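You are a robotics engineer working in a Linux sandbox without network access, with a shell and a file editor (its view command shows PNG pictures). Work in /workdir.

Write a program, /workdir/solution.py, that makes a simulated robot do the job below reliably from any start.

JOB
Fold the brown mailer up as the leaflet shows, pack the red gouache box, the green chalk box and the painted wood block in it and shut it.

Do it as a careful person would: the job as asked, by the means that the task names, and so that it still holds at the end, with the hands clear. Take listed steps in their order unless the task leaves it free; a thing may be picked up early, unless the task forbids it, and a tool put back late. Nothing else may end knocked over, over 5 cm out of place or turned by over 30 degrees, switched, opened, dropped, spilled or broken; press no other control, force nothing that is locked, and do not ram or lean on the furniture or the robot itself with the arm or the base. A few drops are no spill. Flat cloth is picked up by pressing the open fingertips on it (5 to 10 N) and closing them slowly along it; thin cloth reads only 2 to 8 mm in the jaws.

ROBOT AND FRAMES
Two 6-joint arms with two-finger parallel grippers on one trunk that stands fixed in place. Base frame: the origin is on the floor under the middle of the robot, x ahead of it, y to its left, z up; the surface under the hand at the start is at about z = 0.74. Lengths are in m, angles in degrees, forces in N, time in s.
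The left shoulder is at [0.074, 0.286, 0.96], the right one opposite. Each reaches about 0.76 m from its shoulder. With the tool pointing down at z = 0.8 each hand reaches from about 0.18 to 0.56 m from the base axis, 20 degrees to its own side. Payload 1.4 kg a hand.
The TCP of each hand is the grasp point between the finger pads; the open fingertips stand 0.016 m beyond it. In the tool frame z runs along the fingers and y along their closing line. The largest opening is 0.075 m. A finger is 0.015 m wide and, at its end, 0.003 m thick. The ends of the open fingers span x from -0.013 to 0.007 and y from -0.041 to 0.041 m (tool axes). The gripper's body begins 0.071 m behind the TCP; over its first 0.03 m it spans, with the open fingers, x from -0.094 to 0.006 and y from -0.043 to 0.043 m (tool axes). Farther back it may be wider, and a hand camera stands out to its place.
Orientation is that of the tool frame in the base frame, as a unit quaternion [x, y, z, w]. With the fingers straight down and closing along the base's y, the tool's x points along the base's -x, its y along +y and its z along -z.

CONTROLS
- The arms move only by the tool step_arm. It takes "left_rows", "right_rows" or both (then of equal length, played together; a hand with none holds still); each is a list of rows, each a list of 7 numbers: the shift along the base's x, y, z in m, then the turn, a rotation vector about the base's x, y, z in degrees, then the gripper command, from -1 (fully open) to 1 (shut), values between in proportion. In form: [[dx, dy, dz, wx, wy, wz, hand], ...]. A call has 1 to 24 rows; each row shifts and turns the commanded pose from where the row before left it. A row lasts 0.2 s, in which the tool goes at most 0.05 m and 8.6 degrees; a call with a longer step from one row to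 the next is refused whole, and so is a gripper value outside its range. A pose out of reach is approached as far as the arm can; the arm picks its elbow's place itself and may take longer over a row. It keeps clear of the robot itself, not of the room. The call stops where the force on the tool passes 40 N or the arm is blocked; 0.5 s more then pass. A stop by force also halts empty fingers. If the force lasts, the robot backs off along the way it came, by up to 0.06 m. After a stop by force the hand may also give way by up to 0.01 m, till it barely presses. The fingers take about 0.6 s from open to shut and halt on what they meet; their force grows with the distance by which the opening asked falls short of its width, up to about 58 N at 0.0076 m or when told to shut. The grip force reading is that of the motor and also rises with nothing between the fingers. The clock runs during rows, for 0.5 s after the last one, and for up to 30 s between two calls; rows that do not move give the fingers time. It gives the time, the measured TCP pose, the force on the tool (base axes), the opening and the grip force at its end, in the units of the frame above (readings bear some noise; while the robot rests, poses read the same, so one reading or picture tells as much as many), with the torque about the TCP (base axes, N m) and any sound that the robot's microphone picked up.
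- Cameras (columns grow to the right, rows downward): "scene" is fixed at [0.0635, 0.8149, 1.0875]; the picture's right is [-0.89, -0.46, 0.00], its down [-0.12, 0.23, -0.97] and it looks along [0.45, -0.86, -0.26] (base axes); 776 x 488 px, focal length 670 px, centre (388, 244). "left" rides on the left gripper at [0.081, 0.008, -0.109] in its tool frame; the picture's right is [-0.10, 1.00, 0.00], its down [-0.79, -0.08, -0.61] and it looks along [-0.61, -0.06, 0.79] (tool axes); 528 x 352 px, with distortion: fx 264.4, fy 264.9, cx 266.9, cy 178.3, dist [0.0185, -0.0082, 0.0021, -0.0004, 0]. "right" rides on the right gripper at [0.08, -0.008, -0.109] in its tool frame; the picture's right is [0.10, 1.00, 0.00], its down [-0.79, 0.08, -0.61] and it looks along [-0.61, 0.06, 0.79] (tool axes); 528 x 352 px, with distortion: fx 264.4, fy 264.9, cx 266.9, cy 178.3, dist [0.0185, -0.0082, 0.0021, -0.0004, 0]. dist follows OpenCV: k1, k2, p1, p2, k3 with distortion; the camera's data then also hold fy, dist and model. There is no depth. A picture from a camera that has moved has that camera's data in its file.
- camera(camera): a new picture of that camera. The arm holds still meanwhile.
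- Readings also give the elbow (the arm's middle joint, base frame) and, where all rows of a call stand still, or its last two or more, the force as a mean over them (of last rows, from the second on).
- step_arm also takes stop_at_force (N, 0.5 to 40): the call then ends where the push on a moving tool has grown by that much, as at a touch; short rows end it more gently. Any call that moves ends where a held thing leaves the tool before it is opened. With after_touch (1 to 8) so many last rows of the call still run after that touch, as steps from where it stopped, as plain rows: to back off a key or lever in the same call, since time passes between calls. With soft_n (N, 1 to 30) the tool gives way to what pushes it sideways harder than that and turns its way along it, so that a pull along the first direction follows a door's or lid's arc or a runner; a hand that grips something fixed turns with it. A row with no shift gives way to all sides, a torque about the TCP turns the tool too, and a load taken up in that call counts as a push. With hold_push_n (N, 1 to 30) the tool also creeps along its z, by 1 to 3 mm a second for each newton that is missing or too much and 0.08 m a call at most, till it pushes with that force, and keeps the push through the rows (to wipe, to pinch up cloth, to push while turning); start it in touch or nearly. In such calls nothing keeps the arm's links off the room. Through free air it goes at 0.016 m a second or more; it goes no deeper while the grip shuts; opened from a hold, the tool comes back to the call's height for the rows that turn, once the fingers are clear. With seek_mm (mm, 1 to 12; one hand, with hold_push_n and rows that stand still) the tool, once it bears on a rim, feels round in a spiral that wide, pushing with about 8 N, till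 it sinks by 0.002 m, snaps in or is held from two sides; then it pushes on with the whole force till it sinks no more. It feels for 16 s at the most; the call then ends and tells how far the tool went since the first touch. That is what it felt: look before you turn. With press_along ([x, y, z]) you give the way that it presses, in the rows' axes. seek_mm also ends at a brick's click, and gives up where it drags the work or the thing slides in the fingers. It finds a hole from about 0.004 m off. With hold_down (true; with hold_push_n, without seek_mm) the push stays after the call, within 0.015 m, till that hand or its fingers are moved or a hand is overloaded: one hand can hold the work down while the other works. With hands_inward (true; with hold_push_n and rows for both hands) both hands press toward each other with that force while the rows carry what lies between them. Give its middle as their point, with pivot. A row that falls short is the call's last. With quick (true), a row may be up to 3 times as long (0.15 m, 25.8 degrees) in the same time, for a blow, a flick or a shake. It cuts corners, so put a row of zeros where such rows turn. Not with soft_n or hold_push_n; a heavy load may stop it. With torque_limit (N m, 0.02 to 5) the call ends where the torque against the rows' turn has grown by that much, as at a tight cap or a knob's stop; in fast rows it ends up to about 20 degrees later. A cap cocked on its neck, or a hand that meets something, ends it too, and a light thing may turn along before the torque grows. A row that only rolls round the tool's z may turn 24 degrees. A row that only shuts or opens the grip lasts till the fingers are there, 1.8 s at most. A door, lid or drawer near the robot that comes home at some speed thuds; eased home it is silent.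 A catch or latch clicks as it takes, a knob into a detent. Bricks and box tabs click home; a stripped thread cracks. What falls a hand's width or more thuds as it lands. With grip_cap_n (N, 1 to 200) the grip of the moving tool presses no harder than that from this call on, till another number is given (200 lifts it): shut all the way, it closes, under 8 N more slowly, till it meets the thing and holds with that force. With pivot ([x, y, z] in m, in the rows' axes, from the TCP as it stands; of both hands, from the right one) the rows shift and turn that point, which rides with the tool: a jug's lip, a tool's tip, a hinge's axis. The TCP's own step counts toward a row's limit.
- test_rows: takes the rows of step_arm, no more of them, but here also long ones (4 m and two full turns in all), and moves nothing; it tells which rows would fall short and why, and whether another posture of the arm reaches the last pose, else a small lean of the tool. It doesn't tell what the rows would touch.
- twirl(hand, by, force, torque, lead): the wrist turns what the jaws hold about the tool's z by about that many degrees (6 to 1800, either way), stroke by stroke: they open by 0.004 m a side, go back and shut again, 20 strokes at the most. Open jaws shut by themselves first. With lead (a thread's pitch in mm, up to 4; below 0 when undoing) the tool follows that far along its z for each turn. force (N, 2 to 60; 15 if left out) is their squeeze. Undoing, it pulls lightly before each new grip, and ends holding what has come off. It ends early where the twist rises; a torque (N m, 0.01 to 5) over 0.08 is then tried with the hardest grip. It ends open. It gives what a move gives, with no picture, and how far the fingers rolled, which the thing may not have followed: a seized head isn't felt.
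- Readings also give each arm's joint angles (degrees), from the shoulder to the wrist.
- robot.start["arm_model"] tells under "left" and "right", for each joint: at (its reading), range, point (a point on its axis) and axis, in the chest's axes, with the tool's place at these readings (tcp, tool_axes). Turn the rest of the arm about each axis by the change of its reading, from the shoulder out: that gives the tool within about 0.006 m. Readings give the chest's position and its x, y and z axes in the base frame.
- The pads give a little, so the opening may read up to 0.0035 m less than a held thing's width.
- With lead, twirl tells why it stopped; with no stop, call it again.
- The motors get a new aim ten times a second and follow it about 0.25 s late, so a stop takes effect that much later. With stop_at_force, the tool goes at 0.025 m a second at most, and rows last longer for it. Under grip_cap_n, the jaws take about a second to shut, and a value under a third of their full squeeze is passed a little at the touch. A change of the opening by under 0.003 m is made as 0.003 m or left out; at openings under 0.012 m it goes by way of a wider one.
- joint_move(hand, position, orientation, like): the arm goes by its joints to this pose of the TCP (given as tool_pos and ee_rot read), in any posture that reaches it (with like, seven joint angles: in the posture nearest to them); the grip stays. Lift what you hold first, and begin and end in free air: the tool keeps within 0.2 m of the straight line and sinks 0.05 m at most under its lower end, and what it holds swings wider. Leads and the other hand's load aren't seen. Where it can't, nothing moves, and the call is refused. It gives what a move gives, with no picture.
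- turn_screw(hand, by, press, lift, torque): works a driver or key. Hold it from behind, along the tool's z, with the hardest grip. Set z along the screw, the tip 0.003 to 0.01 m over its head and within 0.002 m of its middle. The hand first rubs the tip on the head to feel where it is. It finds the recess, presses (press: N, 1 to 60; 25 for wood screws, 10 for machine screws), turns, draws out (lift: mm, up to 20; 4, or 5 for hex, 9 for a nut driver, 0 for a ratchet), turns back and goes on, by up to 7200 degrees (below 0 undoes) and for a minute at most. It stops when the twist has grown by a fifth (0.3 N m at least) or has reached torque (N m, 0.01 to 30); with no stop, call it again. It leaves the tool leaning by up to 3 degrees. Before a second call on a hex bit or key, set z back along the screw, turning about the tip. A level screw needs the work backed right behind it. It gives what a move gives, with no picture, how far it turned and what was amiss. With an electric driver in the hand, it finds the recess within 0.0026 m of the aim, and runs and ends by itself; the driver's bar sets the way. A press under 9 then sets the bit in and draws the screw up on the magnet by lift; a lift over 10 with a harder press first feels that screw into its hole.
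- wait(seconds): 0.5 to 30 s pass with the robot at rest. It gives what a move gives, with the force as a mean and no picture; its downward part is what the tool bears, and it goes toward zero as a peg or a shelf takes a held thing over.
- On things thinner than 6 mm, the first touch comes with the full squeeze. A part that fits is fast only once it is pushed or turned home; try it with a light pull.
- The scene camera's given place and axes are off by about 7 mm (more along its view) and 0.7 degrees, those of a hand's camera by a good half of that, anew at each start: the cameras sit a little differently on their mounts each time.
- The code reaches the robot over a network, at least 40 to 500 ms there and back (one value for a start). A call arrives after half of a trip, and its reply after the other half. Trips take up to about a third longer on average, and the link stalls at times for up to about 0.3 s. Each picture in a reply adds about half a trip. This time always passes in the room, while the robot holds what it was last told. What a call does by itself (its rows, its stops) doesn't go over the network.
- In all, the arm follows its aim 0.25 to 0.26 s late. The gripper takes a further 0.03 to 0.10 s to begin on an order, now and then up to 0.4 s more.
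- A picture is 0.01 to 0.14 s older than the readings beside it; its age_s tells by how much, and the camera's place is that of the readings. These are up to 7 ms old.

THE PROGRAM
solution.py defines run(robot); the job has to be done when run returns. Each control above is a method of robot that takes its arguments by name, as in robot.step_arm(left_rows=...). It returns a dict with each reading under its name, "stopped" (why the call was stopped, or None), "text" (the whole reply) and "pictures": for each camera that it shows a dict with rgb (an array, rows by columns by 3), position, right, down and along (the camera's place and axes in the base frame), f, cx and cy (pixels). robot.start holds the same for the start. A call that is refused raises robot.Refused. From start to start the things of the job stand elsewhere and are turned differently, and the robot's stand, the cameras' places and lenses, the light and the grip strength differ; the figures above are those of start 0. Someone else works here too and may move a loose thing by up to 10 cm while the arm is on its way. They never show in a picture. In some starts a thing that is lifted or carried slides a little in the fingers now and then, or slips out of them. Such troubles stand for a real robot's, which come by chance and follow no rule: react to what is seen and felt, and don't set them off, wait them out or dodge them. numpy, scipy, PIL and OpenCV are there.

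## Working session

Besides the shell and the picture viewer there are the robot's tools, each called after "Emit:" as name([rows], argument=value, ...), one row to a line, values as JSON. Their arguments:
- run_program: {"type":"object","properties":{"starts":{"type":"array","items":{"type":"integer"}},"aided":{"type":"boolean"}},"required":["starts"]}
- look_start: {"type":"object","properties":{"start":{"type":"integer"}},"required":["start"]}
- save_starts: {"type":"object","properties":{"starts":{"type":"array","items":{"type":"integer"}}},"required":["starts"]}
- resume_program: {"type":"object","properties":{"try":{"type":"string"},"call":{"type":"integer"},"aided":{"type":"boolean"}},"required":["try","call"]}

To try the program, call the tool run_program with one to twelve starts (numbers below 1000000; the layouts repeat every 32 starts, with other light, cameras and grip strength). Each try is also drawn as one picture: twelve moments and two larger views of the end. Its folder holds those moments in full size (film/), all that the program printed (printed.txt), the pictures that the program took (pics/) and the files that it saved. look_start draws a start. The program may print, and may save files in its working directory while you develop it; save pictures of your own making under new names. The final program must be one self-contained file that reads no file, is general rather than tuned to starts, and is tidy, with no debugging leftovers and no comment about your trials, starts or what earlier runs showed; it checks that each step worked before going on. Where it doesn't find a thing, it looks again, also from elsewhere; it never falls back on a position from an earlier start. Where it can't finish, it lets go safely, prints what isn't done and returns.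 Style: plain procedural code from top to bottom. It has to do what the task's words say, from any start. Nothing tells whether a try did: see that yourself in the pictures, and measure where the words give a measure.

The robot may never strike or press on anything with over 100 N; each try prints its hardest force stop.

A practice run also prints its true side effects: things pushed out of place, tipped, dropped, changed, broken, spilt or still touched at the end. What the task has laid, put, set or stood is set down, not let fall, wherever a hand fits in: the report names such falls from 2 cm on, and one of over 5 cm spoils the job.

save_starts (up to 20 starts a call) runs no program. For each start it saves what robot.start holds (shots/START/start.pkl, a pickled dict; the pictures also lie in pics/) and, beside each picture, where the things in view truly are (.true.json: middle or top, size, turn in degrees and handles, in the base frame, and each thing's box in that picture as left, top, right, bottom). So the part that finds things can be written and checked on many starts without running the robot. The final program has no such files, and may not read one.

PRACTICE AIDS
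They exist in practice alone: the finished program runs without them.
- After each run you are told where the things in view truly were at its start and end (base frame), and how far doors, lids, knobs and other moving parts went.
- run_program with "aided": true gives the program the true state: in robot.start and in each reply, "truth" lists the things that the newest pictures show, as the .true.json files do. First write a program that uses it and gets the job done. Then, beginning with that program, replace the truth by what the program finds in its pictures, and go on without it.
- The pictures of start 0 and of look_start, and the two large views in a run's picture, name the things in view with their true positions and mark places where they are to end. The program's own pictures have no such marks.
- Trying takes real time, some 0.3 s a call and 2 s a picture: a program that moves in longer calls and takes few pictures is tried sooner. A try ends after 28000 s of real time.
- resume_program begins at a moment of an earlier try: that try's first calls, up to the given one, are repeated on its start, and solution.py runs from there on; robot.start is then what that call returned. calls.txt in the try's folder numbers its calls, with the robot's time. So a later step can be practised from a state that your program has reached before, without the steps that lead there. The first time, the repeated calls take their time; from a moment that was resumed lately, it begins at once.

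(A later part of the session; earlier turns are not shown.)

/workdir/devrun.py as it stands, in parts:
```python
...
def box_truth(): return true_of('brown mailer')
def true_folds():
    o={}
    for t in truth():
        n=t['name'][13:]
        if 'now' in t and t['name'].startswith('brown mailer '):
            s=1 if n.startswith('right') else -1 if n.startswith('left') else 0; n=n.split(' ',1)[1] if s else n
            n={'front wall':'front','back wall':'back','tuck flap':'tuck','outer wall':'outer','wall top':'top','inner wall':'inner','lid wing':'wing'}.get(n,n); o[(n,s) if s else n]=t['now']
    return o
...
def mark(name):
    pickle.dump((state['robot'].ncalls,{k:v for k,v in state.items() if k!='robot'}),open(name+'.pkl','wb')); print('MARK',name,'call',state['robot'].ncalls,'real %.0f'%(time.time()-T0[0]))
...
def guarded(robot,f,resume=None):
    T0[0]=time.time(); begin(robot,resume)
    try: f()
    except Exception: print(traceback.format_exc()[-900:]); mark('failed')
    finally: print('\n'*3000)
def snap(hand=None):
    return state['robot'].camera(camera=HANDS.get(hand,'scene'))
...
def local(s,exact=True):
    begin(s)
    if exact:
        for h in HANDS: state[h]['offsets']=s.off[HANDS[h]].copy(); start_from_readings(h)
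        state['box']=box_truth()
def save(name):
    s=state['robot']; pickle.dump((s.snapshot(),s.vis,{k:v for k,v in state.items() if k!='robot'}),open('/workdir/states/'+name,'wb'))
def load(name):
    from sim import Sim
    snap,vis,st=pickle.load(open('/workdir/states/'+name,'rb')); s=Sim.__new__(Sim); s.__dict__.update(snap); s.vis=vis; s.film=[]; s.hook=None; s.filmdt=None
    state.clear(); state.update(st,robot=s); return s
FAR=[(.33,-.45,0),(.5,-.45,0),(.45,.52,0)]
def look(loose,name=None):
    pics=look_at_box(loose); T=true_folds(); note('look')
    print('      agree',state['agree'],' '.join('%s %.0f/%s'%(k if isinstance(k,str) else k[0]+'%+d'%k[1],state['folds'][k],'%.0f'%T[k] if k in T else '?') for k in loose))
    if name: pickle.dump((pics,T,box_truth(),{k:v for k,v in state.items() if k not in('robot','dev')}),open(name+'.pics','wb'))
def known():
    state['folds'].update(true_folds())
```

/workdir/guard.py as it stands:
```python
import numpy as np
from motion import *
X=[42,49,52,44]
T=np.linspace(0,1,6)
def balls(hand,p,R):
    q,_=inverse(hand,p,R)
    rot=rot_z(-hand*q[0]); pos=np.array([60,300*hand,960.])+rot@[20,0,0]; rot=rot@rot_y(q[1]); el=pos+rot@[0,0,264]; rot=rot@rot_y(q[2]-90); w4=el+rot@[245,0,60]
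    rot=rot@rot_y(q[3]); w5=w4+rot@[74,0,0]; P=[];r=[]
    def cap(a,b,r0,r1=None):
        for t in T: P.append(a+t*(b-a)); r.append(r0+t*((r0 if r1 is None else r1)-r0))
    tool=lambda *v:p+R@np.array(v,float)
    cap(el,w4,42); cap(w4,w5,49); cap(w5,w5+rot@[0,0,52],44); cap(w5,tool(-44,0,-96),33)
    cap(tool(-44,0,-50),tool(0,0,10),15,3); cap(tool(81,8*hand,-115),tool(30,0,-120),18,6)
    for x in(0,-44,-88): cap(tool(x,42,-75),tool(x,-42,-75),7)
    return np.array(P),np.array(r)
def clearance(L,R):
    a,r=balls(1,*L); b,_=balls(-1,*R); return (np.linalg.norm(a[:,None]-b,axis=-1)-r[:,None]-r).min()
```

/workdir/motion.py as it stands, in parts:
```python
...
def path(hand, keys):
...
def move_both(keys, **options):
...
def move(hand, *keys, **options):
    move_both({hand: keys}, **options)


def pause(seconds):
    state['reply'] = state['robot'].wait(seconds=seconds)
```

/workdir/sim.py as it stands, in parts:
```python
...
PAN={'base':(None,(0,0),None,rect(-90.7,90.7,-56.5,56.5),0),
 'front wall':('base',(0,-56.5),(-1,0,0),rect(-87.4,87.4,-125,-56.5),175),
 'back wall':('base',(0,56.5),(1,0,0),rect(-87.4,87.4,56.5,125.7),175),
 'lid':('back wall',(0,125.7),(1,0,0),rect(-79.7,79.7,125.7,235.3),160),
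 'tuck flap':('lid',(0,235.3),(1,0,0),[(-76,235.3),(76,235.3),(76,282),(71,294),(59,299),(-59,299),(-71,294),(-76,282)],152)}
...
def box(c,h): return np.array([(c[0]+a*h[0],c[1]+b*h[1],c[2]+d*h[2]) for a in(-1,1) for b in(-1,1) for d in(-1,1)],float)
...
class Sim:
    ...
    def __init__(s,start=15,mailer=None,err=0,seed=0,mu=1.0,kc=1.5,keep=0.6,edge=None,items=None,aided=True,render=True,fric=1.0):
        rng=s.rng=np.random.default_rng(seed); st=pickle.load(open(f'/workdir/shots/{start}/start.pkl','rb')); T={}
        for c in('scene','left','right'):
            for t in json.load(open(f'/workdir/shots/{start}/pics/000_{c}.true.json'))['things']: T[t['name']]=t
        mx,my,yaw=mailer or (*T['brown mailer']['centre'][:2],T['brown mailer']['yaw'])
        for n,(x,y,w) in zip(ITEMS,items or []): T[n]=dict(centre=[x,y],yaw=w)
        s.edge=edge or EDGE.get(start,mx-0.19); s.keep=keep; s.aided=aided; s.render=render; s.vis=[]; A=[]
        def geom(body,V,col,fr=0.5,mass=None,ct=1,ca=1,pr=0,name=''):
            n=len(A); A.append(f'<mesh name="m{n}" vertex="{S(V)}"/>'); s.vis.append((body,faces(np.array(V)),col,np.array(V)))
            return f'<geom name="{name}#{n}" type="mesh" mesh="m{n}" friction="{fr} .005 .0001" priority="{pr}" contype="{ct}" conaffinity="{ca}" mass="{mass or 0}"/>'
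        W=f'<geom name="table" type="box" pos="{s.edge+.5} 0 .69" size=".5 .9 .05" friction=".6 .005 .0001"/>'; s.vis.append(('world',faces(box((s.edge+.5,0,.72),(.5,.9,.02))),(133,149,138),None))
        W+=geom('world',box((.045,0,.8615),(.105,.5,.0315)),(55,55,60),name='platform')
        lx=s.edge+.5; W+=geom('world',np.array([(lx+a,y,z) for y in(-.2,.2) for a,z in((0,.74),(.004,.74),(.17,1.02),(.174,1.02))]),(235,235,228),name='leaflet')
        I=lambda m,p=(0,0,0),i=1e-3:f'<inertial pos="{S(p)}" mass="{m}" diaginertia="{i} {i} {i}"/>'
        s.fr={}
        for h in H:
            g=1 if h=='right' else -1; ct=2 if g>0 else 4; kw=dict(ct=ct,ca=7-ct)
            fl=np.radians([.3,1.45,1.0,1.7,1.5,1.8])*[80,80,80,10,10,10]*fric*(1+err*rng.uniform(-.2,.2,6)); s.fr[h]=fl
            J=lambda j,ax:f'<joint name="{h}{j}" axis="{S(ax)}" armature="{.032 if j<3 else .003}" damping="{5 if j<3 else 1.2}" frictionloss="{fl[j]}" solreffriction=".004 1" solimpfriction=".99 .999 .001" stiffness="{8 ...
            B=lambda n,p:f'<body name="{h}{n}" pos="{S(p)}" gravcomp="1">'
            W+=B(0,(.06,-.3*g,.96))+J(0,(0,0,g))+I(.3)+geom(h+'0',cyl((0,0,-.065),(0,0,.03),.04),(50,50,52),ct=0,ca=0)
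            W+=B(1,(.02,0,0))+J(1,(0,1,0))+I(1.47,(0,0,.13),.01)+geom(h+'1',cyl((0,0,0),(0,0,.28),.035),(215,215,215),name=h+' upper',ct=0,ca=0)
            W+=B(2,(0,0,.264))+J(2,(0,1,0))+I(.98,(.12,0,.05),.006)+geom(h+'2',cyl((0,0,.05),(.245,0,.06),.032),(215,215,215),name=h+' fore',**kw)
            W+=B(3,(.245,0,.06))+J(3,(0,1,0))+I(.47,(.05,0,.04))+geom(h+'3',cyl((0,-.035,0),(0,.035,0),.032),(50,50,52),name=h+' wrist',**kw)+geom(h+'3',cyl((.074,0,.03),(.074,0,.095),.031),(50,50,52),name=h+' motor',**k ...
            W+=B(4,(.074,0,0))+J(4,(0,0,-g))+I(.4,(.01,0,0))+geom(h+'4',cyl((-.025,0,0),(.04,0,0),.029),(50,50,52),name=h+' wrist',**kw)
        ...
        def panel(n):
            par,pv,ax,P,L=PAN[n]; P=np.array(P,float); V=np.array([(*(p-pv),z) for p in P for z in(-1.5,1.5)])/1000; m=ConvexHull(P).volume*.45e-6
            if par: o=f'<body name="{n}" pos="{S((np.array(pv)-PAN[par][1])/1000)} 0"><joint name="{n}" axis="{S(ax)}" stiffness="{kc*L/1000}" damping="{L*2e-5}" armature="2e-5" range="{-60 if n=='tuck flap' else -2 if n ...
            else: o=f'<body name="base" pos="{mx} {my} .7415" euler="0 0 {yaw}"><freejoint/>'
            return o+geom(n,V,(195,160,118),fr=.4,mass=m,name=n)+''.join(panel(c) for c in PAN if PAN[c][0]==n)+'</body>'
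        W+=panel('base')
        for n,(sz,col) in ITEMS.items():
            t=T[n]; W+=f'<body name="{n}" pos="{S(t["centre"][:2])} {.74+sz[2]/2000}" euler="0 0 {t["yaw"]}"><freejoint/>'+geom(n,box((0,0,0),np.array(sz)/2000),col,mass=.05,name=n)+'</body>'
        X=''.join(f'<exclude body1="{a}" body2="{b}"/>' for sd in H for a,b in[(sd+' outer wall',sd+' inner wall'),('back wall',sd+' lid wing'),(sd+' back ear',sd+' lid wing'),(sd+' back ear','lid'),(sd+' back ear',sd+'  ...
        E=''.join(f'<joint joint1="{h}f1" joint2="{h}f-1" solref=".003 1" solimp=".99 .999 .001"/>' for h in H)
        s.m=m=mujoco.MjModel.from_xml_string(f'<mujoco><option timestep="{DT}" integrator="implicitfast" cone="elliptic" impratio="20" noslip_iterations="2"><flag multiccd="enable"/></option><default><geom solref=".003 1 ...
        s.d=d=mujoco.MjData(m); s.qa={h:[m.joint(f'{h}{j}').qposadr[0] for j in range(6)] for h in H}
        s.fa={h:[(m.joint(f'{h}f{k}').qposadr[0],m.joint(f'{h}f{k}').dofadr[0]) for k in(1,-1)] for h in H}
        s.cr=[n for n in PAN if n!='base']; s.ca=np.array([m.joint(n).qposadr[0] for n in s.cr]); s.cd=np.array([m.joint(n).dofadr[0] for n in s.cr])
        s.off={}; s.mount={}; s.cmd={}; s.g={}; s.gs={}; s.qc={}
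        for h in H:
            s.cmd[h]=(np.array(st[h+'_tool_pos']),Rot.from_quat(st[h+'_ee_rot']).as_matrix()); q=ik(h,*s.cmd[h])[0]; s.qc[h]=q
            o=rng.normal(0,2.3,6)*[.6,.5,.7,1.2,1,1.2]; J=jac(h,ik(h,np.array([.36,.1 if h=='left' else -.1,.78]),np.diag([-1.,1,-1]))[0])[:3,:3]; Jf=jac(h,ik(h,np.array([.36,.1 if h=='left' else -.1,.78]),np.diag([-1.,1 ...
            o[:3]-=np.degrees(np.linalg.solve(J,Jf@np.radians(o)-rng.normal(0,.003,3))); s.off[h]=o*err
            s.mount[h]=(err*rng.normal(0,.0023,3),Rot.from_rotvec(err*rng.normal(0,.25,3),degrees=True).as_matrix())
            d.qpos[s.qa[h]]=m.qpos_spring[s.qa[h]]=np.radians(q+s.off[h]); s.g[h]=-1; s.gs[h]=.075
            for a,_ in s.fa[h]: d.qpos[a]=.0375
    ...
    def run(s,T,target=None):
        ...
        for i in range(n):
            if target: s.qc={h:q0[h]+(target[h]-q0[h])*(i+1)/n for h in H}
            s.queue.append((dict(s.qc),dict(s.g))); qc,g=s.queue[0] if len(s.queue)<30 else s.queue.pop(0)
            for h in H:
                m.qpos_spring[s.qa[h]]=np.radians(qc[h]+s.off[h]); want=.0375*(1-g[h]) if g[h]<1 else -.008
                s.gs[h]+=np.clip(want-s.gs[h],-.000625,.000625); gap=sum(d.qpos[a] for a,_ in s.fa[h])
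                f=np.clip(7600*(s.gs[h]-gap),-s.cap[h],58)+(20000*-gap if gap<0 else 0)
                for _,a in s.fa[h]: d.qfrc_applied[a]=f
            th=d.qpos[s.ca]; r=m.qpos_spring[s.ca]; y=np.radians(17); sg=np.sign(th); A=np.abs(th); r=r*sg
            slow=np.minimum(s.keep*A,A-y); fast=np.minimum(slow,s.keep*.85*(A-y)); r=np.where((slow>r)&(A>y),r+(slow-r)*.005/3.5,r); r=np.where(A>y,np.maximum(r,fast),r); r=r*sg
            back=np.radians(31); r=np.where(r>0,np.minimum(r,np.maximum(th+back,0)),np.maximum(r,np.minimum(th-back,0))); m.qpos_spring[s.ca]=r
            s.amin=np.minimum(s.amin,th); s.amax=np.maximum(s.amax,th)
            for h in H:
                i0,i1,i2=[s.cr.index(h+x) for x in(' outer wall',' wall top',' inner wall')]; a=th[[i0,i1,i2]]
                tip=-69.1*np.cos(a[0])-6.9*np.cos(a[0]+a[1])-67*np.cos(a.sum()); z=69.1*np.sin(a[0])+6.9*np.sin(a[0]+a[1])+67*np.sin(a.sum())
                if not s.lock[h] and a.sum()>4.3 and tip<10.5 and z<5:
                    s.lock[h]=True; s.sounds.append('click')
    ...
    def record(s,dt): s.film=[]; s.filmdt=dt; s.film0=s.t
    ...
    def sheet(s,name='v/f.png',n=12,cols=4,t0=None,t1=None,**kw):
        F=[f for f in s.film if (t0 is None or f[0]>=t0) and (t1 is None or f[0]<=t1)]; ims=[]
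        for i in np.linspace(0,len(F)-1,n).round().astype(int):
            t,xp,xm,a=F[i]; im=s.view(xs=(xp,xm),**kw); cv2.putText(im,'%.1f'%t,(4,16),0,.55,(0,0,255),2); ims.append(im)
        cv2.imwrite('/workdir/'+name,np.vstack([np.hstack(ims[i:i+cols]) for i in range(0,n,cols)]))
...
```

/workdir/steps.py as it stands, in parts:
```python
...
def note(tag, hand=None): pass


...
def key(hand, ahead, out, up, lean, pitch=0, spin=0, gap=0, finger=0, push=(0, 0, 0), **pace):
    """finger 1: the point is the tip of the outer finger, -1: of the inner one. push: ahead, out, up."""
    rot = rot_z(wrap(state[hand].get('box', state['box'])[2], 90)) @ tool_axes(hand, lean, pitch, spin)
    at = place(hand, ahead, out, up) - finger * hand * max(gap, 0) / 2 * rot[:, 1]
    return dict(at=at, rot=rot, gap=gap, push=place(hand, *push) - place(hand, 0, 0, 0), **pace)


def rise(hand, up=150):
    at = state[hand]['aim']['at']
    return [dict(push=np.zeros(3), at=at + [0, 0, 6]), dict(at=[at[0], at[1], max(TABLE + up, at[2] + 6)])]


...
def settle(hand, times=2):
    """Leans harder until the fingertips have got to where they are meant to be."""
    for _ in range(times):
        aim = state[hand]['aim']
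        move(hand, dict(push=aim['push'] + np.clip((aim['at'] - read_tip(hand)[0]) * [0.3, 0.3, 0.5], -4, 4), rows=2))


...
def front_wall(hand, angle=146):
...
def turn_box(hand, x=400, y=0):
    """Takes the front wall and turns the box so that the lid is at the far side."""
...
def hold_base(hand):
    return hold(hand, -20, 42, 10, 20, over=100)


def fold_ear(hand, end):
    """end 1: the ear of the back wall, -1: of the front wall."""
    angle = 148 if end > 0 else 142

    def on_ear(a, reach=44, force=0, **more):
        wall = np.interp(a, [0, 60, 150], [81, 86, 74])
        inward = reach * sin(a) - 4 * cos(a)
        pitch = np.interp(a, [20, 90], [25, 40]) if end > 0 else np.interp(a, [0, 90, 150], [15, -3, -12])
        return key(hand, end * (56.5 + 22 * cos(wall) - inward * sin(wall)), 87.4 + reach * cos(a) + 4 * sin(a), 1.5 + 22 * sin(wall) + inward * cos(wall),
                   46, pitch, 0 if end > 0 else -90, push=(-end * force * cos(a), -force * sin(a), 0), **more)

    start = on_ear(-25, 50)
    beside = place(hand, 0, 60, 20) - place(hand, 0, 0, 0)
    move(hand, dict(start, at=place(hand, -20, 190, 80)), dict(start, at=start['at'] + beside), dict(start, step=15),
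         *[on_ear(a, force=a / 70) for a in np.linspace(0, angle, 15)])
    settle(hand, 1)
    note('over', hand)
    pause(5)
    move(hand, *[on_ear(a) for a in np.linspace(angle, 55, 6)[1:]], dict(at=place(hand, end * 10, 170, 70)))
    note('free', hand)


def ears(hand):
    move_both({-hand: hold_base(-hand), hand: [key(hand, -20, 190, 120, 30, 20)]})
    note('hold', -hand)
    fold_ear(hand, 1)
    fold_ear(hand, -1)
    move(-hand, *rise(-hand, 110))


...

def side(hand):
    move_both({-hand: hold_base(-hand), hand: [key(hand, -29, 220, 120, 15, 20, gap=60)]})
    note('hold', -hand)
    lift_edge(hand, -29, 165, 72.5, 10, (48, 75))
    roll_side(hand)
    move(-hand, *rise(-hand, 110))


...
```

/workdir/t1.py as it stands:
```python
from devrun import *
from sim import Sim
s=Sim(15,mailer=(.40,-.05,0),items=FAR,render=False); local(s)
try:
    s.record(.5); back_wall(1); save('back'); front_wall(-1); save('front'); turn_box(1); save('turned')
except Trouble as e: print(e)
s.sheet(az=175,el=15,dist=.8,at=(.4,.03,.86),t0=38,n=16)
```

```bash
cd /workdir && cat > solution.py <<'E'
import sys; sys.path.insert(0,'/workdir')
from devrun import *
def go():
    front_wall(-1); mark('front'); turn_box(1); state['folds']={'front':81,'back':81,'tuck':10}; W={'front':10,'back':10}
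    look(W,'walls'); mark('box'); ears(1); known(); look(W,'ears1'); ears(-1); known(); look(W,'ears2'); snap(); mark('ears'); side(1); known(); look(W,'side'); snap()
def run(robot): guarded(robot,go,('027_start15','back'))
E
```

```text
(no output)
```

Emit:
resume_program(try="runs/027_start15", call=97, aided=true)

```text
start 15: the program ran to its end; ended at 360 s after 65 calls; force stops 0; side effects: none; picture: runs/029_start15/film.png
truly, at the start (base frame, m): brown mailer middle [0.4, -0.052, 0.741], turned -86.0 degrees; red gouache box middle [0.382, -0.353, 0.748], turned -162.0 degrees; brown mailer inside top [0.404, -0.051, 0.743], turned -86.0 degrees; green chalk box middle [0.55, -0.374, 0.748], turned -155.0 degrees; painted wood block middle [0.47, 0.342, 0.748], turned 14.0 degrees; brown mailer left front ear middle [0.303, 0.055, 0.741], turned to -0.0 degrees (shut 90.0, open 0.0); brown mailer left outer wall middle [0.391, 0.074, 0.741], turned to -0.0 degrees (shut 90.0, open 0.0); brown mailer left wall top middle [0.389, 0.111, 0.741], turned to 0.0 degrees (shut 90.0, open 0.0); brown mailer left inner wall middle [0.386, 0.149, 0.741], turned to 0.0 degrees (shut 90.0, open 0.0); brown mailer front wall middle [0.309, -0.058, 0.741], turned to 0.0 degrees (shut 90.0, open 0.0); brown mailer left back ear middle [0.482, 0.067, 0.741], turned to 0.0 degrees (shut 90.0, open 0.0); brown mailer right front ear middle [0.318, -0.17, 0.741], turned to -0.0 degrees (shut 90.0, open 0.0); brown mailer back wall middle [0.491, -0.045, 0.741], turned to -0.0 degrees (shut 90.0, open 0.0); brown mailer right outer wall middle [0.408, -0.177, 0.741], turned to -0.0 degrees (shut 90.0, open 0.0); brown mailer left lid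 wing middle [0.573, 0.065, 0.741], turned to 0.0 degrees (shut 90.0, open 0.0); brown mailer right wall top middle [0.411, -0.215, 0.741], turned to 0.0 degrees (shut 90.0, open 0.0)
truly, at the end (base frame, m): brown mailer middle [0.396, -0.008, 0.741], turned -91.0 degrees; red gouache box middle [0.382, -0.353, 0.748], turned -162.0 degrees; brown mailer inside top [0.4, -0.008, 0.743], turned -91.0 degrees; green chalk box middle [0.55, -0.374, 0.748], turned -155.0 degrees; painted wood block middle [0.47, 0.342, 0.748], turned 14.0 degrees; brown mailer right front ear middle [0.349, -0.098, 0.781], turned to 82.6 degrees (shut 90.0, open 0.0); brown mailer left front ear middle [0.354, 0.082, 0.781], turned to 85.3 degrees (shut 90.0, open 0.0); brown mailer left inner wall middle [0.4, 0.165, 0.778], turned to 72.3 degrees (shut 90.0, open 0.0); brown mailer right wall top middle [0.392, -0.172, 0.742], turned to -0.0 degrees (shut 90.0, open 0.0); brown mailer right outer wall middle [0.393, -0.134, 0.742], turned to 0.1 degrees (shut 90.0, open 0.0); brown mailer left wall top middle [0.4, 0.155, 0.745], turned to 3.1 degrees (shut 90.0, open 0.0); brown mailer left outer wall middle [0.399, 0.117, 0.743], turned to 2.3 degrees (shut 90.0, open 0.0); brown mailer right inner wall middle [0.391, -0.209, 0.742], turned to 0.0 degrees (shut 90.0, open 0.0); brown mailer right back ear middle [0.459, -0.121, 0.775], turned to 22.6 degrees (shut 90.0, open 0.0); brown mailer front wall middle [0.328, -0.007, 0.774], turned to 69.8 degrees (shut 90.0, open 0.0); brown mailer right lid wing middle [0.514, -0.116, 0.847], turned to 1.3 degrees (shut 90.0, open 0.0)
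truly, parts that move: brown mailer left front ear turns from 90 (shut) to 0 (open) degrees: -0 at the start, -6.2 to 146.4 on the way, 85.3 at the end; brown mailer left outer wall turns from 90 (shut) to 0 (open) degrees: -0 at the start, -0 to 11.2 on the way, 2.3 at the end; brown mailer left wall top turns from 90 (shut) to 0 (open) degrees: 0 at the start, -0.1 to 16 on the way, 3.1 at the end; brown mailer left inner wall turns from 90 (shut) to 0 (open) degrees: 0 at the start, -0.1 to 139 on the way, 72.3 at the end; brown mailer front wall turns from 90 (shut) to 0 (open) degrees: 0 at the start, 0 to 138 on the way, 69.8 at the end; brown mailer left back ear turns from 90 (shut) to 0 (open) degrees: 0 at the start, -11.8 to 23.3 on the way, 16.8 at the end; brown mailer right front ear turns from 90 (shut) to 0 (open) degrees: -0 at the start, -6.2 to 146.4 on the way, 82.6 at the end; brown mailer back wall turns from 90 (shut) to 0 (open) degrees: -0 at the start, -0 to 140.7 on the way, 58.2 at the end
```

```bash
cd /workdir && ./last
```

```text
/workdir/runs/029_start15
 99 197 hold   l e(-2,1,-2) w2 F(0,0,20) g0 B=80 F=22 box(1,-1,-1)
103 205 over   r e(0,7,-3) w2 F(-3,10,2) g0 F=138 lfe=-6 rfe=-6
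106 214 free   r e(-4,3,-3) w0 F(-4,-2,0) g0 F=81 lfe=-1 rfe=-1
MARK front call 106 real 119
107 218 grip   l e(2,3,-10) w2 F(1,-1,-1) g2 F=88 B=78 box(1,-4,-1)
108 223 turned l e(0,1,-4) w0 F(2,-2,-2) g2 F=86 box(-4,-8,0) tilt3
109 226 free   l e(0,-2,-2) w2 F(0,0,0) g40 F=81 B=76 T=8
112 228 look   box(-1,-5,0)
      agree 453 front 82/? back 77/?
MARK box call 112 real 187
113 233 hold   r e(-3,5,-1) w1 F(-1,2,24) g0
116 241 over   l e(-11,6,-25) w6 F(0,0,3) g0 lbe=22
118 249 free   l e(0,-1,-2) w1 F(1,0,-2) g0
121 258 over   l e(-6,-3,1) w2 F(-2,1,1) g0 lfe=146 F=70
123 266 free   l e(3,-1,-2) w1 F(0,-1,-2) g0 lfe=85
127 270 look  
      agree 300 front 69/? back 76/?
128 275 hold   l e(-1,1,-3) w1 F(0,1,21) g0
131 283 over   r e(-16,3,-25) w6 F(1,0,1) g0 rbe=23
133 291 free   r e(6,2,2) w1 F(1,0,-2) g0
136 301 over   r e(-1,-3,3) w2 F(-2,1,0) g0 rfe=143
138 308 free   r e(4,-2,2) w1 F(-1,0,-3) g0 rfe=83
142 313 look  
      agree 317 front 68/? back 76/?
MARK ears call 143 real 588
144 318 hold   r e(-2,6,0) w1 F(-2,2,24) g0
146 326 top    l e(-1,1,-5) w1 F(1,5,0) g61 lI=28 lt=16
149 336 top    l e(-1,-6,-6) w2 F(-2,3,0) g60 lI=62 lO=4
150 338 set    l e(-2,4,-4) w2 F(3,0,-1) g60 lI=28 lt=3 lO=0
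152 345 60     l e(-1,4,-3) w2 F(-1,1,-2) g55 lI=82 lt=14 lO=10 B=58
153 347 90     l e(0,4,-4) w1 F(-2,2,0) g70 lI=116
154 349 135    l e(-1,2,0) w1 F(-2,3,2) g53 lI=139 lO=4 lbe=12
155 350 162    l e(-2,2,0) w1 F(-2,2,0) g30 lO=2 lt=3 lI=73 lbe=17
156 353 pinch  l e(0,1,-1) w2 F(-1,-1,5) g2 lfe=92
157 355 free   l e(4,-3,1) w1 F(0,0,-1) g30 lfe=85
161 359 look  
      agree 363 front 69/70 back 58/?
```

```bash
cd /workdir && ls runs/029_start15/pics runs/029_start15/film && cat sheet.py
```

```text
runs/029_start15/film:
00_96s.png
01_111s.png
02_130s.png
03_148s.png
04_169s.png
05_190s.png
06_223s.png
07_254s.png
08_282s.png
09_313s.png
10_350s.png
11_360s.png

runs/029_start15/pics:
140_left.json
140_left.png
141_right.json
141_right.png
158_left.json
158_left.png
159_right.json
159_right.png
175_left.json
175_left.png
176_right.json
176_right.png
177_scene.json
177_scene.png
196_left.json
196_left.png
197_right.json
197_right.png
198_scene.json
198_scene.png
import sys,glob,cv2,numpy as np
d=sorted(glob.glob('/workdir/runs/*'))[-1] if len(sys.argv)<2 or sys.argv[1]=='-' else glob.glob('/workdir/runs/'+sys.argv[1]+'*')[0]
fs=[f for f in sorted(glob.glob(d+'/pics/*.png')) if '/000_' not in f]
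if len(sys.argv)>2: fs=[f for f in fs if any(k in f.split('/')[-1] for k in sys.argv[2:])]
ims=[]
for f in fs:
    im=cv2.imread(f)
    im=cv2.resize(im,(528,352),interpolation=cv2.INTER_AREA) if im.shape[1]!=528 else im
    cv2.putText(im,f.split('/')[-1][:-4],(4,16),0,0.55,(0,255,255),2); ims.append(im)
n=min(3,len(ims))
while len(ims)%n: ims.append(0*ims[0])
cv2.imwrite('/workdir/v/s.png',np.vstack([np.hstack(ims[i:i+n]) for i in range(0,len(ims),n)]))
```

View /workdir/runs/029_start15/film.png

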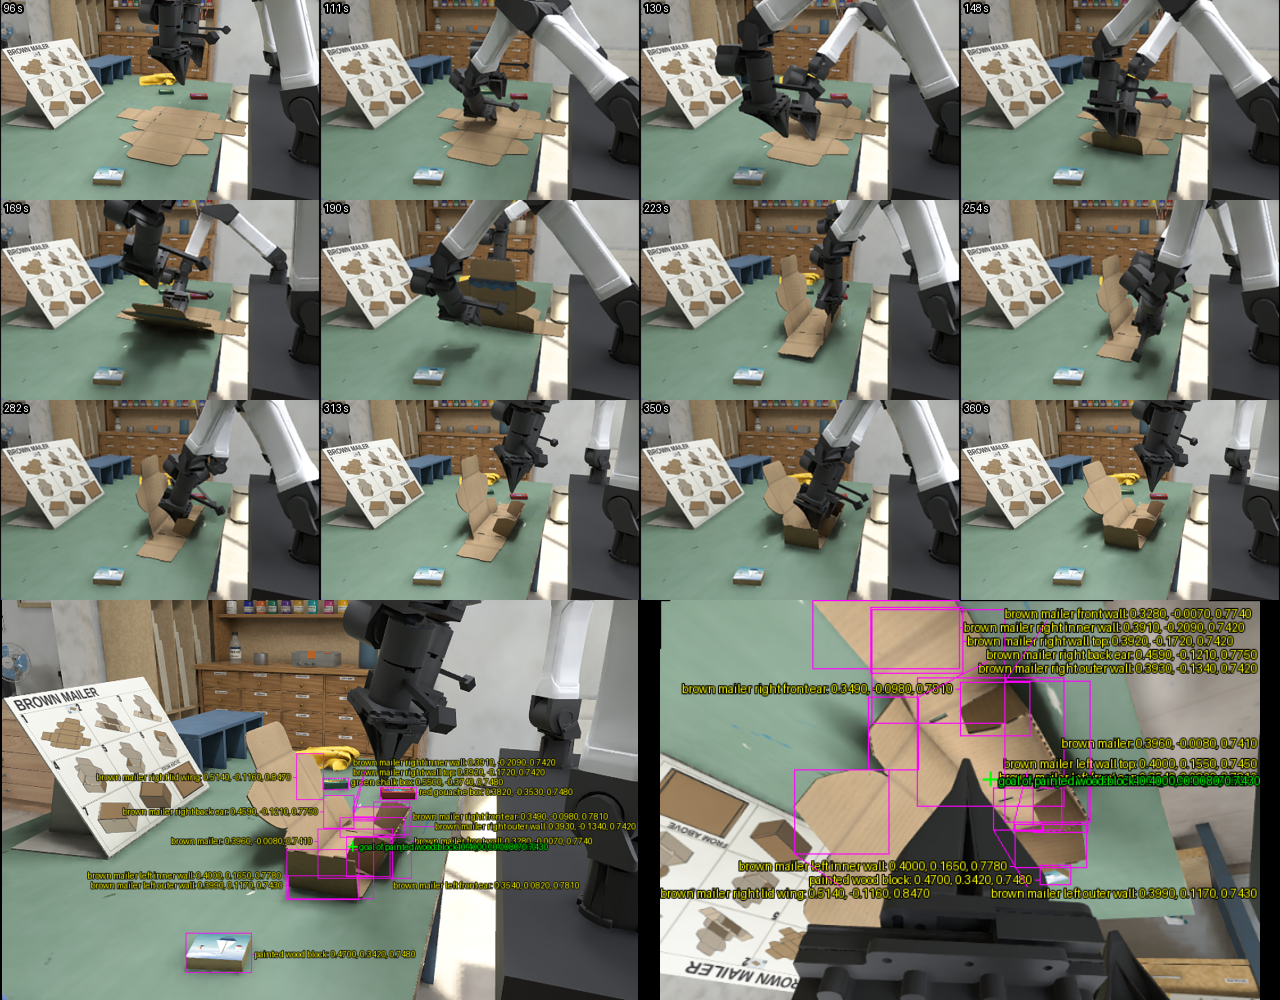

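```bash
cd /workdir && python3 sheet.py 029 158 175 176 177 196 198; cat runs/029_start15/calls.txt | sed -n '112,120p' | cut -c1-150
```

```text
112 228.3 s camera
113 233.0 s step_arm
114 238.5 s step_arm
115 239.7 s step_arm
116 240.7 s step_arm
117 246.3 s wait
118 248.7 s step_arm
119 254.2 s step_arm
120 257.4 s step_arm
```

View /workdir/v/s.png

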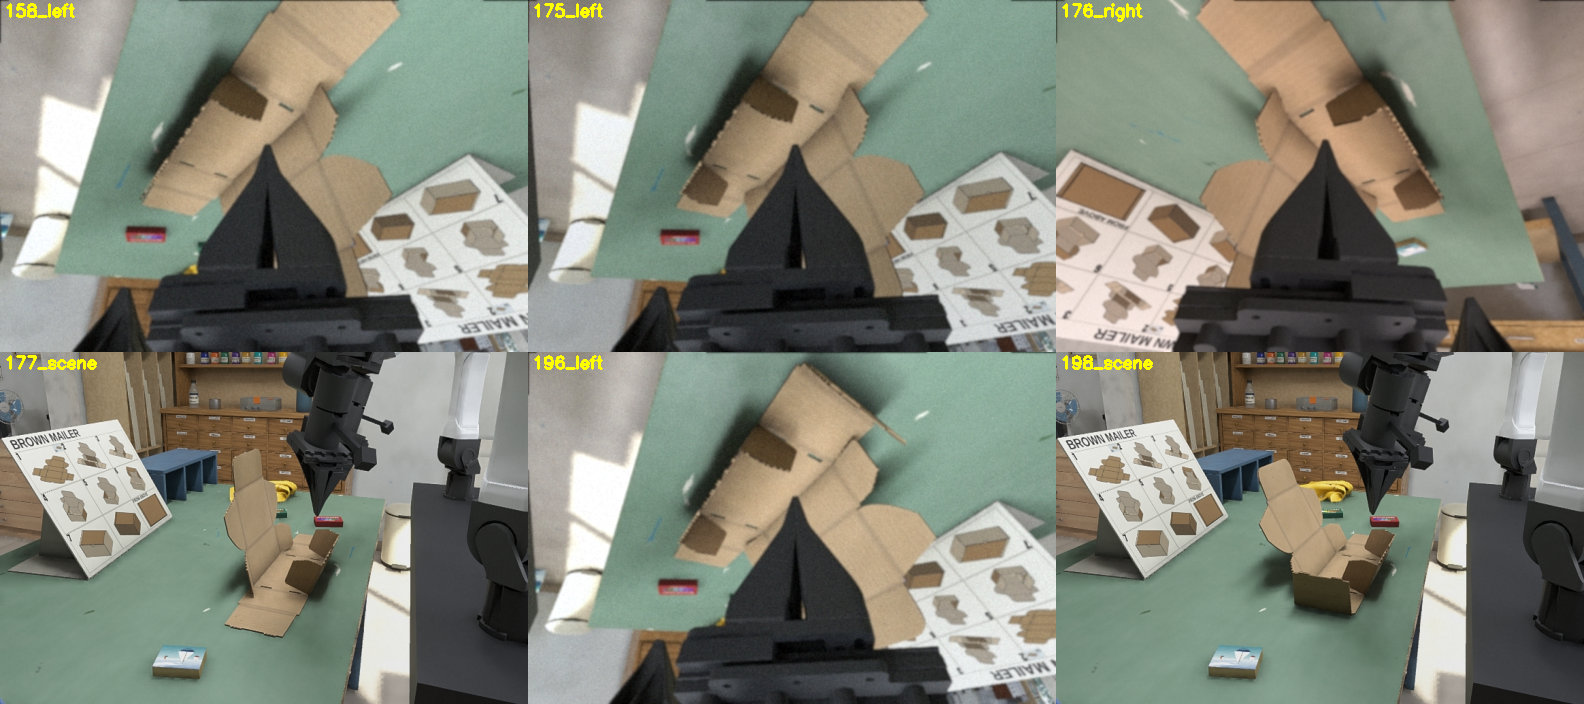

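```bash
cd /workdir
python3 - <<'E'
s=open('/workdir/sim.py').read()
a=s.index("            th=d.qpos[s.ca]; r=m.qpos_spring"); b=s.index("            for h in H:\n                i0,i1,i2")
s=s[:a]+'''            th=d.qpos[s.ca]; r=m.qpos_spring[s.ca]; s.amin=np.minimum(s.amin,th); s.amax=np.maximum(s.amax,th); y=np.radians(13); mx=np.maximum(s.amax,-s.amin)
            sg=np.sign(th); A=np.abs(th); r=r*sg; slow=np.minimum(s.keep*.865*A,A-y); fast=np.minimum(slow,s.keep*.75*(A-y))
            r=np.where((slow>r)&(A>y),r+(slow-r)*.005/3.5,r); r=np.where(A>y,np.maximum(r,fast),r)*sg
            back=np.radians(40); r=np.where(r>0,np.minimum(r,np.maximum(th+back,0)),np.maximum(r,np.minimum(th-back,0))); m.qpos_spring[s.ca]=r
            M=s.kc*np.array([PAN[c][4] for c in s.cr])/1000
            m.jnt_stiffness[s.cj]=.82*M*np.interp(mx,[.5,1.2],[1.12,1])/np.maximum(y,mx-s.keep*.75*(mx-y)-.1*mx); m.dof_frictionloss[s.cd]=.15*M
'''+s[b:]
s=s.replace("kc=1.5","kc=1.3").replace("s.keep=keep;","s.keep=keep; s.kc=kc;").replace("s.cd=np.array([m.joint(n).dofadr[0] for n in s.cr])","s.cd=np.array([m.joint(n).dofadr[0] for n in s.cr]); s.cj=np.array([m.joint(n).id for n in s.cr])")
s=s.replace('damping="{L*2e-5}" armature="2e-5"','damping="{L*3e-5}" armature="4e-5" frictionloss=".01" solreffriction=".004 1" solimpfriction=".99 .999 .001"')
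open('/workdir/sim.py','w').write(s)
s=open('/workdir/steps.py').read()
a=s.index("def fold_ear"); b=s.index("def side(hand)")
s=s[:a]+'''def on_ear(end, angle, wall, up, reach=38):
    """A point just outside the ear of the back wall (end 1) or of the front wall (end -1): ahead, out, up."""
    inward = reach * sin(angle) - 4 * cos(angle)
    return end * (56.5 + up * cos(wall) - inward * sin(wall)), 87.4 + reach * cos(angle) + 4 * sin(angle), 1.5 + up * sin(wall) + inward * cos(wall)


def back_ear(hand, angle=152):
    def sweeping(a, force=0, **more):
        return key(hand, *on_ear(1, a, 84, 18), 46, np.interp(a, [0, 70], [-5, 30]), np.interp(a, [30, 110], [0, -90]),
                   push=(-force * cos(a), -force * sin(a), 0), **more)

    move(hand, key(hand, 20, 220, 80, 46, 10), key(hand, 90, 190, 30, 46, -5), key(hand, 88, 128, 20, 46, -5, step=15))
    for part in np.split(np.linspace(0, angle, 18), 3):
        move(hand, *[sweeping(a, 2) for a in part])
        note('sweep', hand)
    settle(hand, 1)
    note('over', hand)
    pause(4)
    move(hand, *[sweeping(a) for a in np.linspace(angle, 90, 4)[1:]], key(hand, 0, 140, 45, 46, 20, -90))
    note('free', hand)


def front_ear(hand):
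    def far_finger(ahead, out, up, gap=64, **more):
        return key(hand, ahead - gap / 2, out, up, 46, 0, -90, gap=gap, **more)

    move(hand, far_finger(0, 200, 50), far_finger(-88, 190, 25), far_finger(-88, 128, 22, step=15),
         *[far_finger(*on_ear(-1, a, 84, 20), push=(2 * cos(a), -2 * sin(a), 0)) for a in np.linspace(0, 115, 12)])
    note('sweep', hand)
    move(hand, far_finger(-30, 60, 22, 40, rows=3), far_finger(-50, 56, 22, 10, rows=4), dict(rows=5), grip_cap_n=25)
    note('over', hand)
    move(hand, far_finger(-25, 70, 22, 50, rows=4), far_finger(-22, 100, 22, 54, rows=3), far_finger(-22, 150, 70, 54))
    note('free', hand)


def ears(hand):
    move_both({-hand: hold_base(-hand), hand: [key(hand, -20, 190, 120, 30, 20)]})
    note('hold', -hand)
    back_ear(hand)
    front_ear(hand)
    move(-hand, *rise(-hand, 110))


def roll_side(hand, ahead=-15, pitch=20):
    def on_outer(angle, reach, force=0, **more):
        return key(hand, ahead, 90.7 + reach * cos(angle) + 3 * sin(angle), 1.5 + reach * sin(angle) - 3 * cos(angle), 48, pitch,
                   push=(0, -force * cos(angle - 40), -force * sin(angle - 40)), **more)

    def astride(outer, inner, **more):
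        """The tips of both fingers: out, up."""
        (out, up), (across, higher) = np.add(outer, inner) / 2, np.subtract(inner, outer)
        return key(hand, ahead, out, up, np.degrees(np.arctan2(higher, -across)), pitch, gap=np.hypot(across, higher), **more)

    move(hand, key(hand, ahead, 250, 30, 48, pitch), key(hand, ahead, 245, 7, 48, pitch), key(hand, ahead, 190, 6, 48, pitch, step=12),
         key(hand, ahead, 174, 6, 48, pitch, push=(0, -2, 0), step=4))
    note('under', hand)
    move(hand, on_outer(12, 78, 3, rows=3), on_outer(25, 72, 3, rows=3), on_outer(40, 66, 3, rows=3))
    note('40', hand)
    move(hand, *[on_outer(a, 64, 2) for a in (50, 60, 70, 80, 88)], dict(rows=8))
    note('up', hand)
    move(hand, key(hand, ahead, 92, 92, 48, pitch, rows=3), astride((101, 60), (68, 97), rows=4), astride((94, 58), (50, 88), rows=3))
    note('70', hand)
    move(hand, astride((94, 54), (38, 72), rows=3), astride((94, 44), (38, 52), rows=3))
    note('115', hand)
    move(hand, astride((94, 34), (48, 36), rows=3), astride((93, 24), (63, 24), rows=3))
    note('150', hand)
    move(hand, astride((92.5, 20), (82, 20), rows=4), dict(rows=4), grip_cap_n=25)
    note('near', hand)


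'''+s[b:]
open('/workdir/steps.py','w').write(s)
E
python3 t1.py | cut -c1-170 | tail -12; cat > t2.py <<'E'
from devrun import *
s=load('turned'); state['box']=box_truth(); s.record(.5)
try:
    ears(1); t=s.t; state['box']=box_truth(); ears(-1); save('ears'); state['box']=box_truth(); side(1)
except Trouble as e: print(e)
E
python3 t2.py
```

```text
 19  65 pinch  l e(-1,-1,-1) w1 F(0,-2,0) g3 T=41  {rbody|F 4 rf-1|rfe 1 lf1|T 6 lf-1|T 10}
 20  68 up     l e(0,13,-5) w3 F(1,2,-2) g3 B=75 Lid=7 T=-8 tilt1  {lf1|T 10 lf-1|T 13 rbody|F 3}
 22  73 let go l e(2,1,4) w1 F(0,0,0) g40 B=35 Lid=1 T=25  {lf1|T 9 lf-1|T 13 rbody|F 8 rf-1|rfe 1}
 23  78 under  l e(-1,3,-2) w1 F(0,1,0) g0 F=24 B=64 Lid=4 box(1,4,0)  {rbody|F 4 lbody|T 2 lbody|Lid 1 lbody|rW 1}
 26  83 over   l e(2,7,-1) w2 F(0,10,9) g0 F=21 B=138 rbe=-2 lbe=-2 box(2,3,0)  {lbody|Lid 2 lbody|rW 1 rbody|F 9 lf-1|B 10 lf1|B 4}
 29  90 free   l e(2,3,0) w1 F(0,0,0) g0 F=15 B=77 Lid=1 rt=2 box(3,0,-1)  {lf1|B 4 lf-1|B 10 rbody|F 9}
 32 101 hold   l e(1,2,3) w0 F(-1,2,26) g0 F=21 B=74  {rbody|F 2 lf1|base 14 lf-1|base 14}
 36 109 over   r e(2,3,3) w1 F(0,10,8) g0 F=139 B=67 rfe=-2 lfe=-2 box(4,2,0) CLEAR37  {rf1|F 7 rf-1|F 6}
 39 117 free   r e(0,3,0) w1 F(0,0,0) g0 F=81 B=62 box(6,4,1) CLEAR37  {rf1|F 7 rf-1|F 6}
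 40 121 grip   l e(1,-1,3) w1 F(0,0,1) g3 F=90 box(8,-3,0)  {lf1|base 13 lf-1|base 15 lf-1|F 8 lf1|F 10}
 41 126 turned l e(7,-1,3) w2 F(0,0,1) g3 box(8,-7,1)  {lf1|F 9 lf-1|F 10}
 42 128 free   l e(4,-1,4) w1 F(0,0,0) g40 F=82  {lf1|F 6 lf-1|F 6}
 43 133 hold   r e(-3,-3,2) w0 F(-1,1,22) g0 F=82 B=63 T=26 rbe=-2 rfe=-2 rt=2 lbe=-2 lfe=-2  {rf1|base 12 rf-1|base 12}
 45 138 sweep  l e(1,-2,4) w1 F(1,2,2) g0 B=84 lbe=49  {lf-1|lbe 3}
 46 141 sweep  l e(13,12,3) w4 F(2,5,-3) g0 B=89 T=21 lbe=86 lW=104 box(2,-1,-1)  {lf-1|lbe 3 lbody|lW 10 rmotor|T 2 lf-1|lW 5}
 47 143 sweep  l e(18,13,10) w5 F(0,6,-1) g0 B=81 Lid=3 T=24 lbe=149 lW=127 box(4,-2,-2) CLEAR43  {lf-1|lW 3 lf-1|lbe 4 rmotor|T 1 lf1|lW 5 lf1|lbe 6}
 48 144 over   l e(-15,-3,-14) w4 F(-1,4,8) g0 F=73 B=78 Lid=1 lbe=127 lW=66  {lf1|lW 4 lf1|lbe 8 lbody|lfe 1 lbody|lW 3 lf-1|base 12}
 50 151 free   l e(1,1,1) w0 F(0,0,0) g0 F=68 B=74 lbe=68 box(6,-3,-3)  {lf1|lbe 3 lf-1|base 12 lbody|lfe 1}
 51 156 sweep  l e(0,2,1) w1 F(0,3,2) g64 F=91 B=73 lfe=124  {lf1|lfe 4 rf-1|F 3}
 52 159 over   l e(10,6,-1) w2 F(1,2,1) g10 F=88 lfe=167  {lf1|lfe 5 lf-1|F 6}
 53 162 free   l e(5,1,3) w1 F(0,0,0) g54 F=77 lfe=91  {lf1|lfe 3 lf-1|F 2}
 56 170 hold   l e(-1,0,2) w0 F(-4,4,30) g0 box(0,0,0)  {lf1|base 29 lf-1|base 2}
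 58 175 sweep  r e(-2,-1,3) w1 F(1,3,2) g0 B=80 rbe=53 lW=55  {lbody|lW 1 rf1|rbe 2 rf-1|rbe 3}
 59 178 sweep  r e(6,6,0) w2 F(-2,5,4) g0 B=86 rbe=94 rW=103 lW=44 box(3,1,1)  {rf1|rbe 3 rf-1|rbe 4 lbody|lW 1 rf1|rW 11 lmotor|T 2}
 60 180 sweep  r e(13,4,10) w3 F(-2,4,4) g0 B=80 Lid=3 rbe=143 rW=126 box(6,3,3) CLEAR42  {rf1|rW 3 rf1|rbe 3 lmotor|T 1 rf-1|rW 4 rf-1|rbe 3}
 61 181 over   r e(-9,4,-14) w4 F(-3,5,12) g0 F=73 B=76 Lid=1 rbe=125 rW=64  {rf1|rbe 2 rf-1|rW 2 rf-1|rbe 2 rbody|rfe 1 rf1|base 8 rf-1|base 8}
 63 188 free   r e(1,1,1) w0 F(0,0,0) g0 F=66 rbe=73 box(8,4,4)  {rf1|base 8 rf-1|base 8 rf-1|rbe 2 rbody|rfe 1}
 64 193 sweep  r e(2,1,3) w1 F(0,3,2) g64 F=88 B=78 rfe=124 box(10,4,4)  {rf-1|rfe 5 lf1|F 4}
 65 196 over   r e(13,5,1) w3 F(0,2,3) g10 F=86 rfe=169  {rf-1|rfe 5 rf1|F 5}
 66 199 free   r e(4,1,3) w1 F(0,0,0) g54 F=75 rfe=92  {rf1|F 2 rf-1|rfe 3}
 69 207 hold   r e(-1,-1,2) w0 F(-3,2,26) g0 B=76 rW=59 box(0,0,0)  {rbody|rW 1 rf-1|base 27 rf1|base 1}
 71 214 top    l e(-1,4,-2) w1 F(1,6,2) g60 B=71 lO=8 lt=17 lI=15 lW=54  {lf1|table 15 lf1|lI 12 lbody|lW 1 lf-1|lW 1}
 74 225 top    l e(-1,13,-3) w3 F(1,5,2) g60 B=68 Lid=-1 lO=6 lt=38 lW=77 box(2,0,0)  {lf1|lI 10 lf-1|lW 1 lf1|table 18}
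 75 227 set    l e(0,4,0) w1 F(0,0,0) g60 lO=0 lt=12 lI=1 lW=67  {lf1|lI 5 lf-1|lW 2}
 76 231 under  l e(0,45,-4) w8 F(-11,31,19) g0 lt=16 lI=3  {lf-1|lI 21 lf1|table 14}
 77 233 40     l e(7,9,-2) w3 F(3,5,1) g0 lO=5 lt=77 lI=17 box(7,-10,-3)  {lf1|table 39 lf-1|lI 21}
 78 236 up     l e(4,2,6) w1 F(0,6,6) g0 Lid=1 lbe=101 lfe=98 lO=54 lt=96 lI=11  {lf-1|lI 5 lf1|lI 11}
 79 239 70     l e(4,-3,17) w2 F(-3,4,9) g53 lbe=98 lfe=97  {lf1|lI 16}
 80 241 115    l e(6,19,14) w5 F(-1,5,9) g57 lbe=82 lfe=91 lO=29 lt=106  {lf1|lI 16}
 81 243 150    l e(4,19,13) w4 F(-2,4,9) g32 B=70 lbe=86 lfe=86 lO=12 lt=130 lI=14 box(7,-8,-2) CLEAR41  {lf1|lI 19 lf-1|lfe 18}
 82 245 near   l e(4,11,16) w3 F(-5,3,13) g27 B=74 lbe=81 lfe=80 lO=4 lt=132  {lf1|lI 21 lf-1|lfe 24}
```

```bash
cd /workdir && cat >> devrun.py <<'E'
def preset(folds,box=(.4,0,-90),**kw):
    """stand-in with creases already set: name -> (largest angle, angle now)"""
    from sim import Sim
    import mujoco
    s=Sim(15,mailer=box,items=kw.pop('items',FAR),render=kw.pop('render',False),**kw)
    for h in HANDS: pass
    local(s); move_both({h:[key(h,-40,230,150,20,20)] for h in HANDS})
    for n,(mx,now) in folds.items():
        for c in [c for c in s.cr if c==n or c.split(' ',1)[-1]==n]:
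            i=s.cr.index(c); s.amax[i]=np.radians(mx); s.d.qpos[s.ca[i]]=np.radians(now); s.m.qpos_spring[s.ca[i]]=np.radians(now*.93)
    mujoco.mj_forward(s.m,s.d); pause(.5); state['box']=box_truth(); state['folds']=true_folds(); note('preset'); return s
WALLS={'front wall':(140,81),'back wall':(140,81),'tuck flap':(70,10)}
EARS=dict(WALLS,**{'front ear':(160,89),'back ear':(150,87)})
E
python3 - <<'E'
s=open('/workdir/steps.py').read()
s=s.replace("np.interp(a, [0, 70], [-5, 30]), np.interp(a, [30, 110], [0, -90])","np.interp(a, [0, 70, 110, 150], [-5, 42, 42, 25]), np.interp(a, [85, 135], [0, -90])")
s=s.replace("    settle(hand, 1)\n    note('over', hand)\n    pause(4)\n    move(hand, *[sweeping(a) for a in np.linspace(angle, 90, 4)[1:]], key(hand, 0, 140, 45, 46, 20, -90))",
"    pause(4)\n    move(hand, *[key(hand, *on_ear(1, a, 84, 20), 46, 25, -90) for a in (130, 110, 90)], key(hand, 0, 140, 45, 46, 20, -90))")
open('/workdir/steps.py','w').write(s)
s=open('/workdir/sim.py').read()
s=s.replace("m.dof_frictionloss[s.cd]=.15*M","m.dof_frictionloss[s.cd]=.1*M").replace("s.keep*.865*A","s.keep*.92*A").replace("s.keep*.75*","s.keep*.8*")
open('/workdir/sim.py','w').write(s)
E
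cat > t2.py <<'E'
from devrun import *
s=preset(WALLS); s.record(.4); t0=s.t
try:
    ears(1); t=s.t; state['box']=box_truth(); ears(-1); save('ears')
except Trouble as e: print(e); t=s.t
s.sheet(az=120,el=35,dist=.55,n=12,t0=t0+7,t1=t0+18)
E
python3 t2.py
```

```text
  3   3 preset F=81 B=81 T=10  {}
  4   7 hold   r e(-3,-2,2) w0 F(-3,2,27) g0  {rf1|base 14 rf-1|base 14}
  6  12 sweep  l e(-5,-2,0) w1 F(0,2,0) g0 B=90 lbe=54  {lf-1|lbe 2 lf1|lbe 2}
  7  14 sweep  l e(2,-3,4) w1 F(0,2,0) g0 B=85 lbe=102  {lf1|lbe 2 lf-1|lbe 2}
  8  18 sweep  l e(16,4,10) w4 F(0,2,0) g0 B=63 lbe=150 box(1,0,0) CLEAR44  {lf1|lbe 2 lf-1|lbe 2 lcamera|table 13}
 10  23 free   l e(2,2,1) w1 F(0,0,0) g0 B=74 lbe=85 box(3,-1,-1)  {lf1|lbe 2 lf-1|lbe 2}
 11  29 sweep  l e(-4,2,-1) w1 F(0,4,2) g64 F=90 lfe=124  {lf1|lfe 3 rf-1|F 3}
 12  32 over   l e(6,6,-2) w2 F(0,2,3) g10 F=88 lfe=167  {lf1|lfe 5 lf-1|F 5}
 13  34 free   l e(4,1,3) w1 F(0,0,0) g54 F=79 lfe=90  {lf1|lfe 3 lf-1|F 2}
 16  42 hold   l e(-1,0,2) w0 F(-5,4,30) g0 box(0,0,0)  {lf1|base 29 lf-1|base 2}
 18  47 sweep  r e(-6,-2,2) w1 F(0,4,2) g0 B=90 rbe=56  {rf1|rbe 2 rf-1|rbe 2 lmotor|T 0}
 19  49 sweep  r e(1,-6,7) w2 F(-1,2,2) g0 B=86 rbe=106  {rf1|rbe 2 rf-1|rbe 2 lmotor|T 1}
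 20  52 sweep  r e(23,-2,21) w6 F(-1,2,3) g0 B=64 rbe=154 box(3,1,1)  {rf1|rbe 2 rf-1|rbe 2}
 22  58 free   r e(2,2,1) w0 F(0,0,0) g0 B=74 rbe=87 box(6,2,3)  {rf1|rbe 4 rf-1|rbe 2}
 23  64 sweep  r e(1,1,2) w0 F(0,3,2) g64 F=89 B=81 rfe=125 box(8,3,3)  {rf-1|rfe 4 lf1|F 5}
 24  66 over   r e(11,4,0) w3 F(0,2,4) g10 F=87 rfe=168  {rf-1|rfe 5 rf1|F 5}
 25  69 free   r e(4,1,3) w1 F(0,0,0) g54 F=77 rfe=91  {rf-1|rfe 4 rf1|F 2}
```

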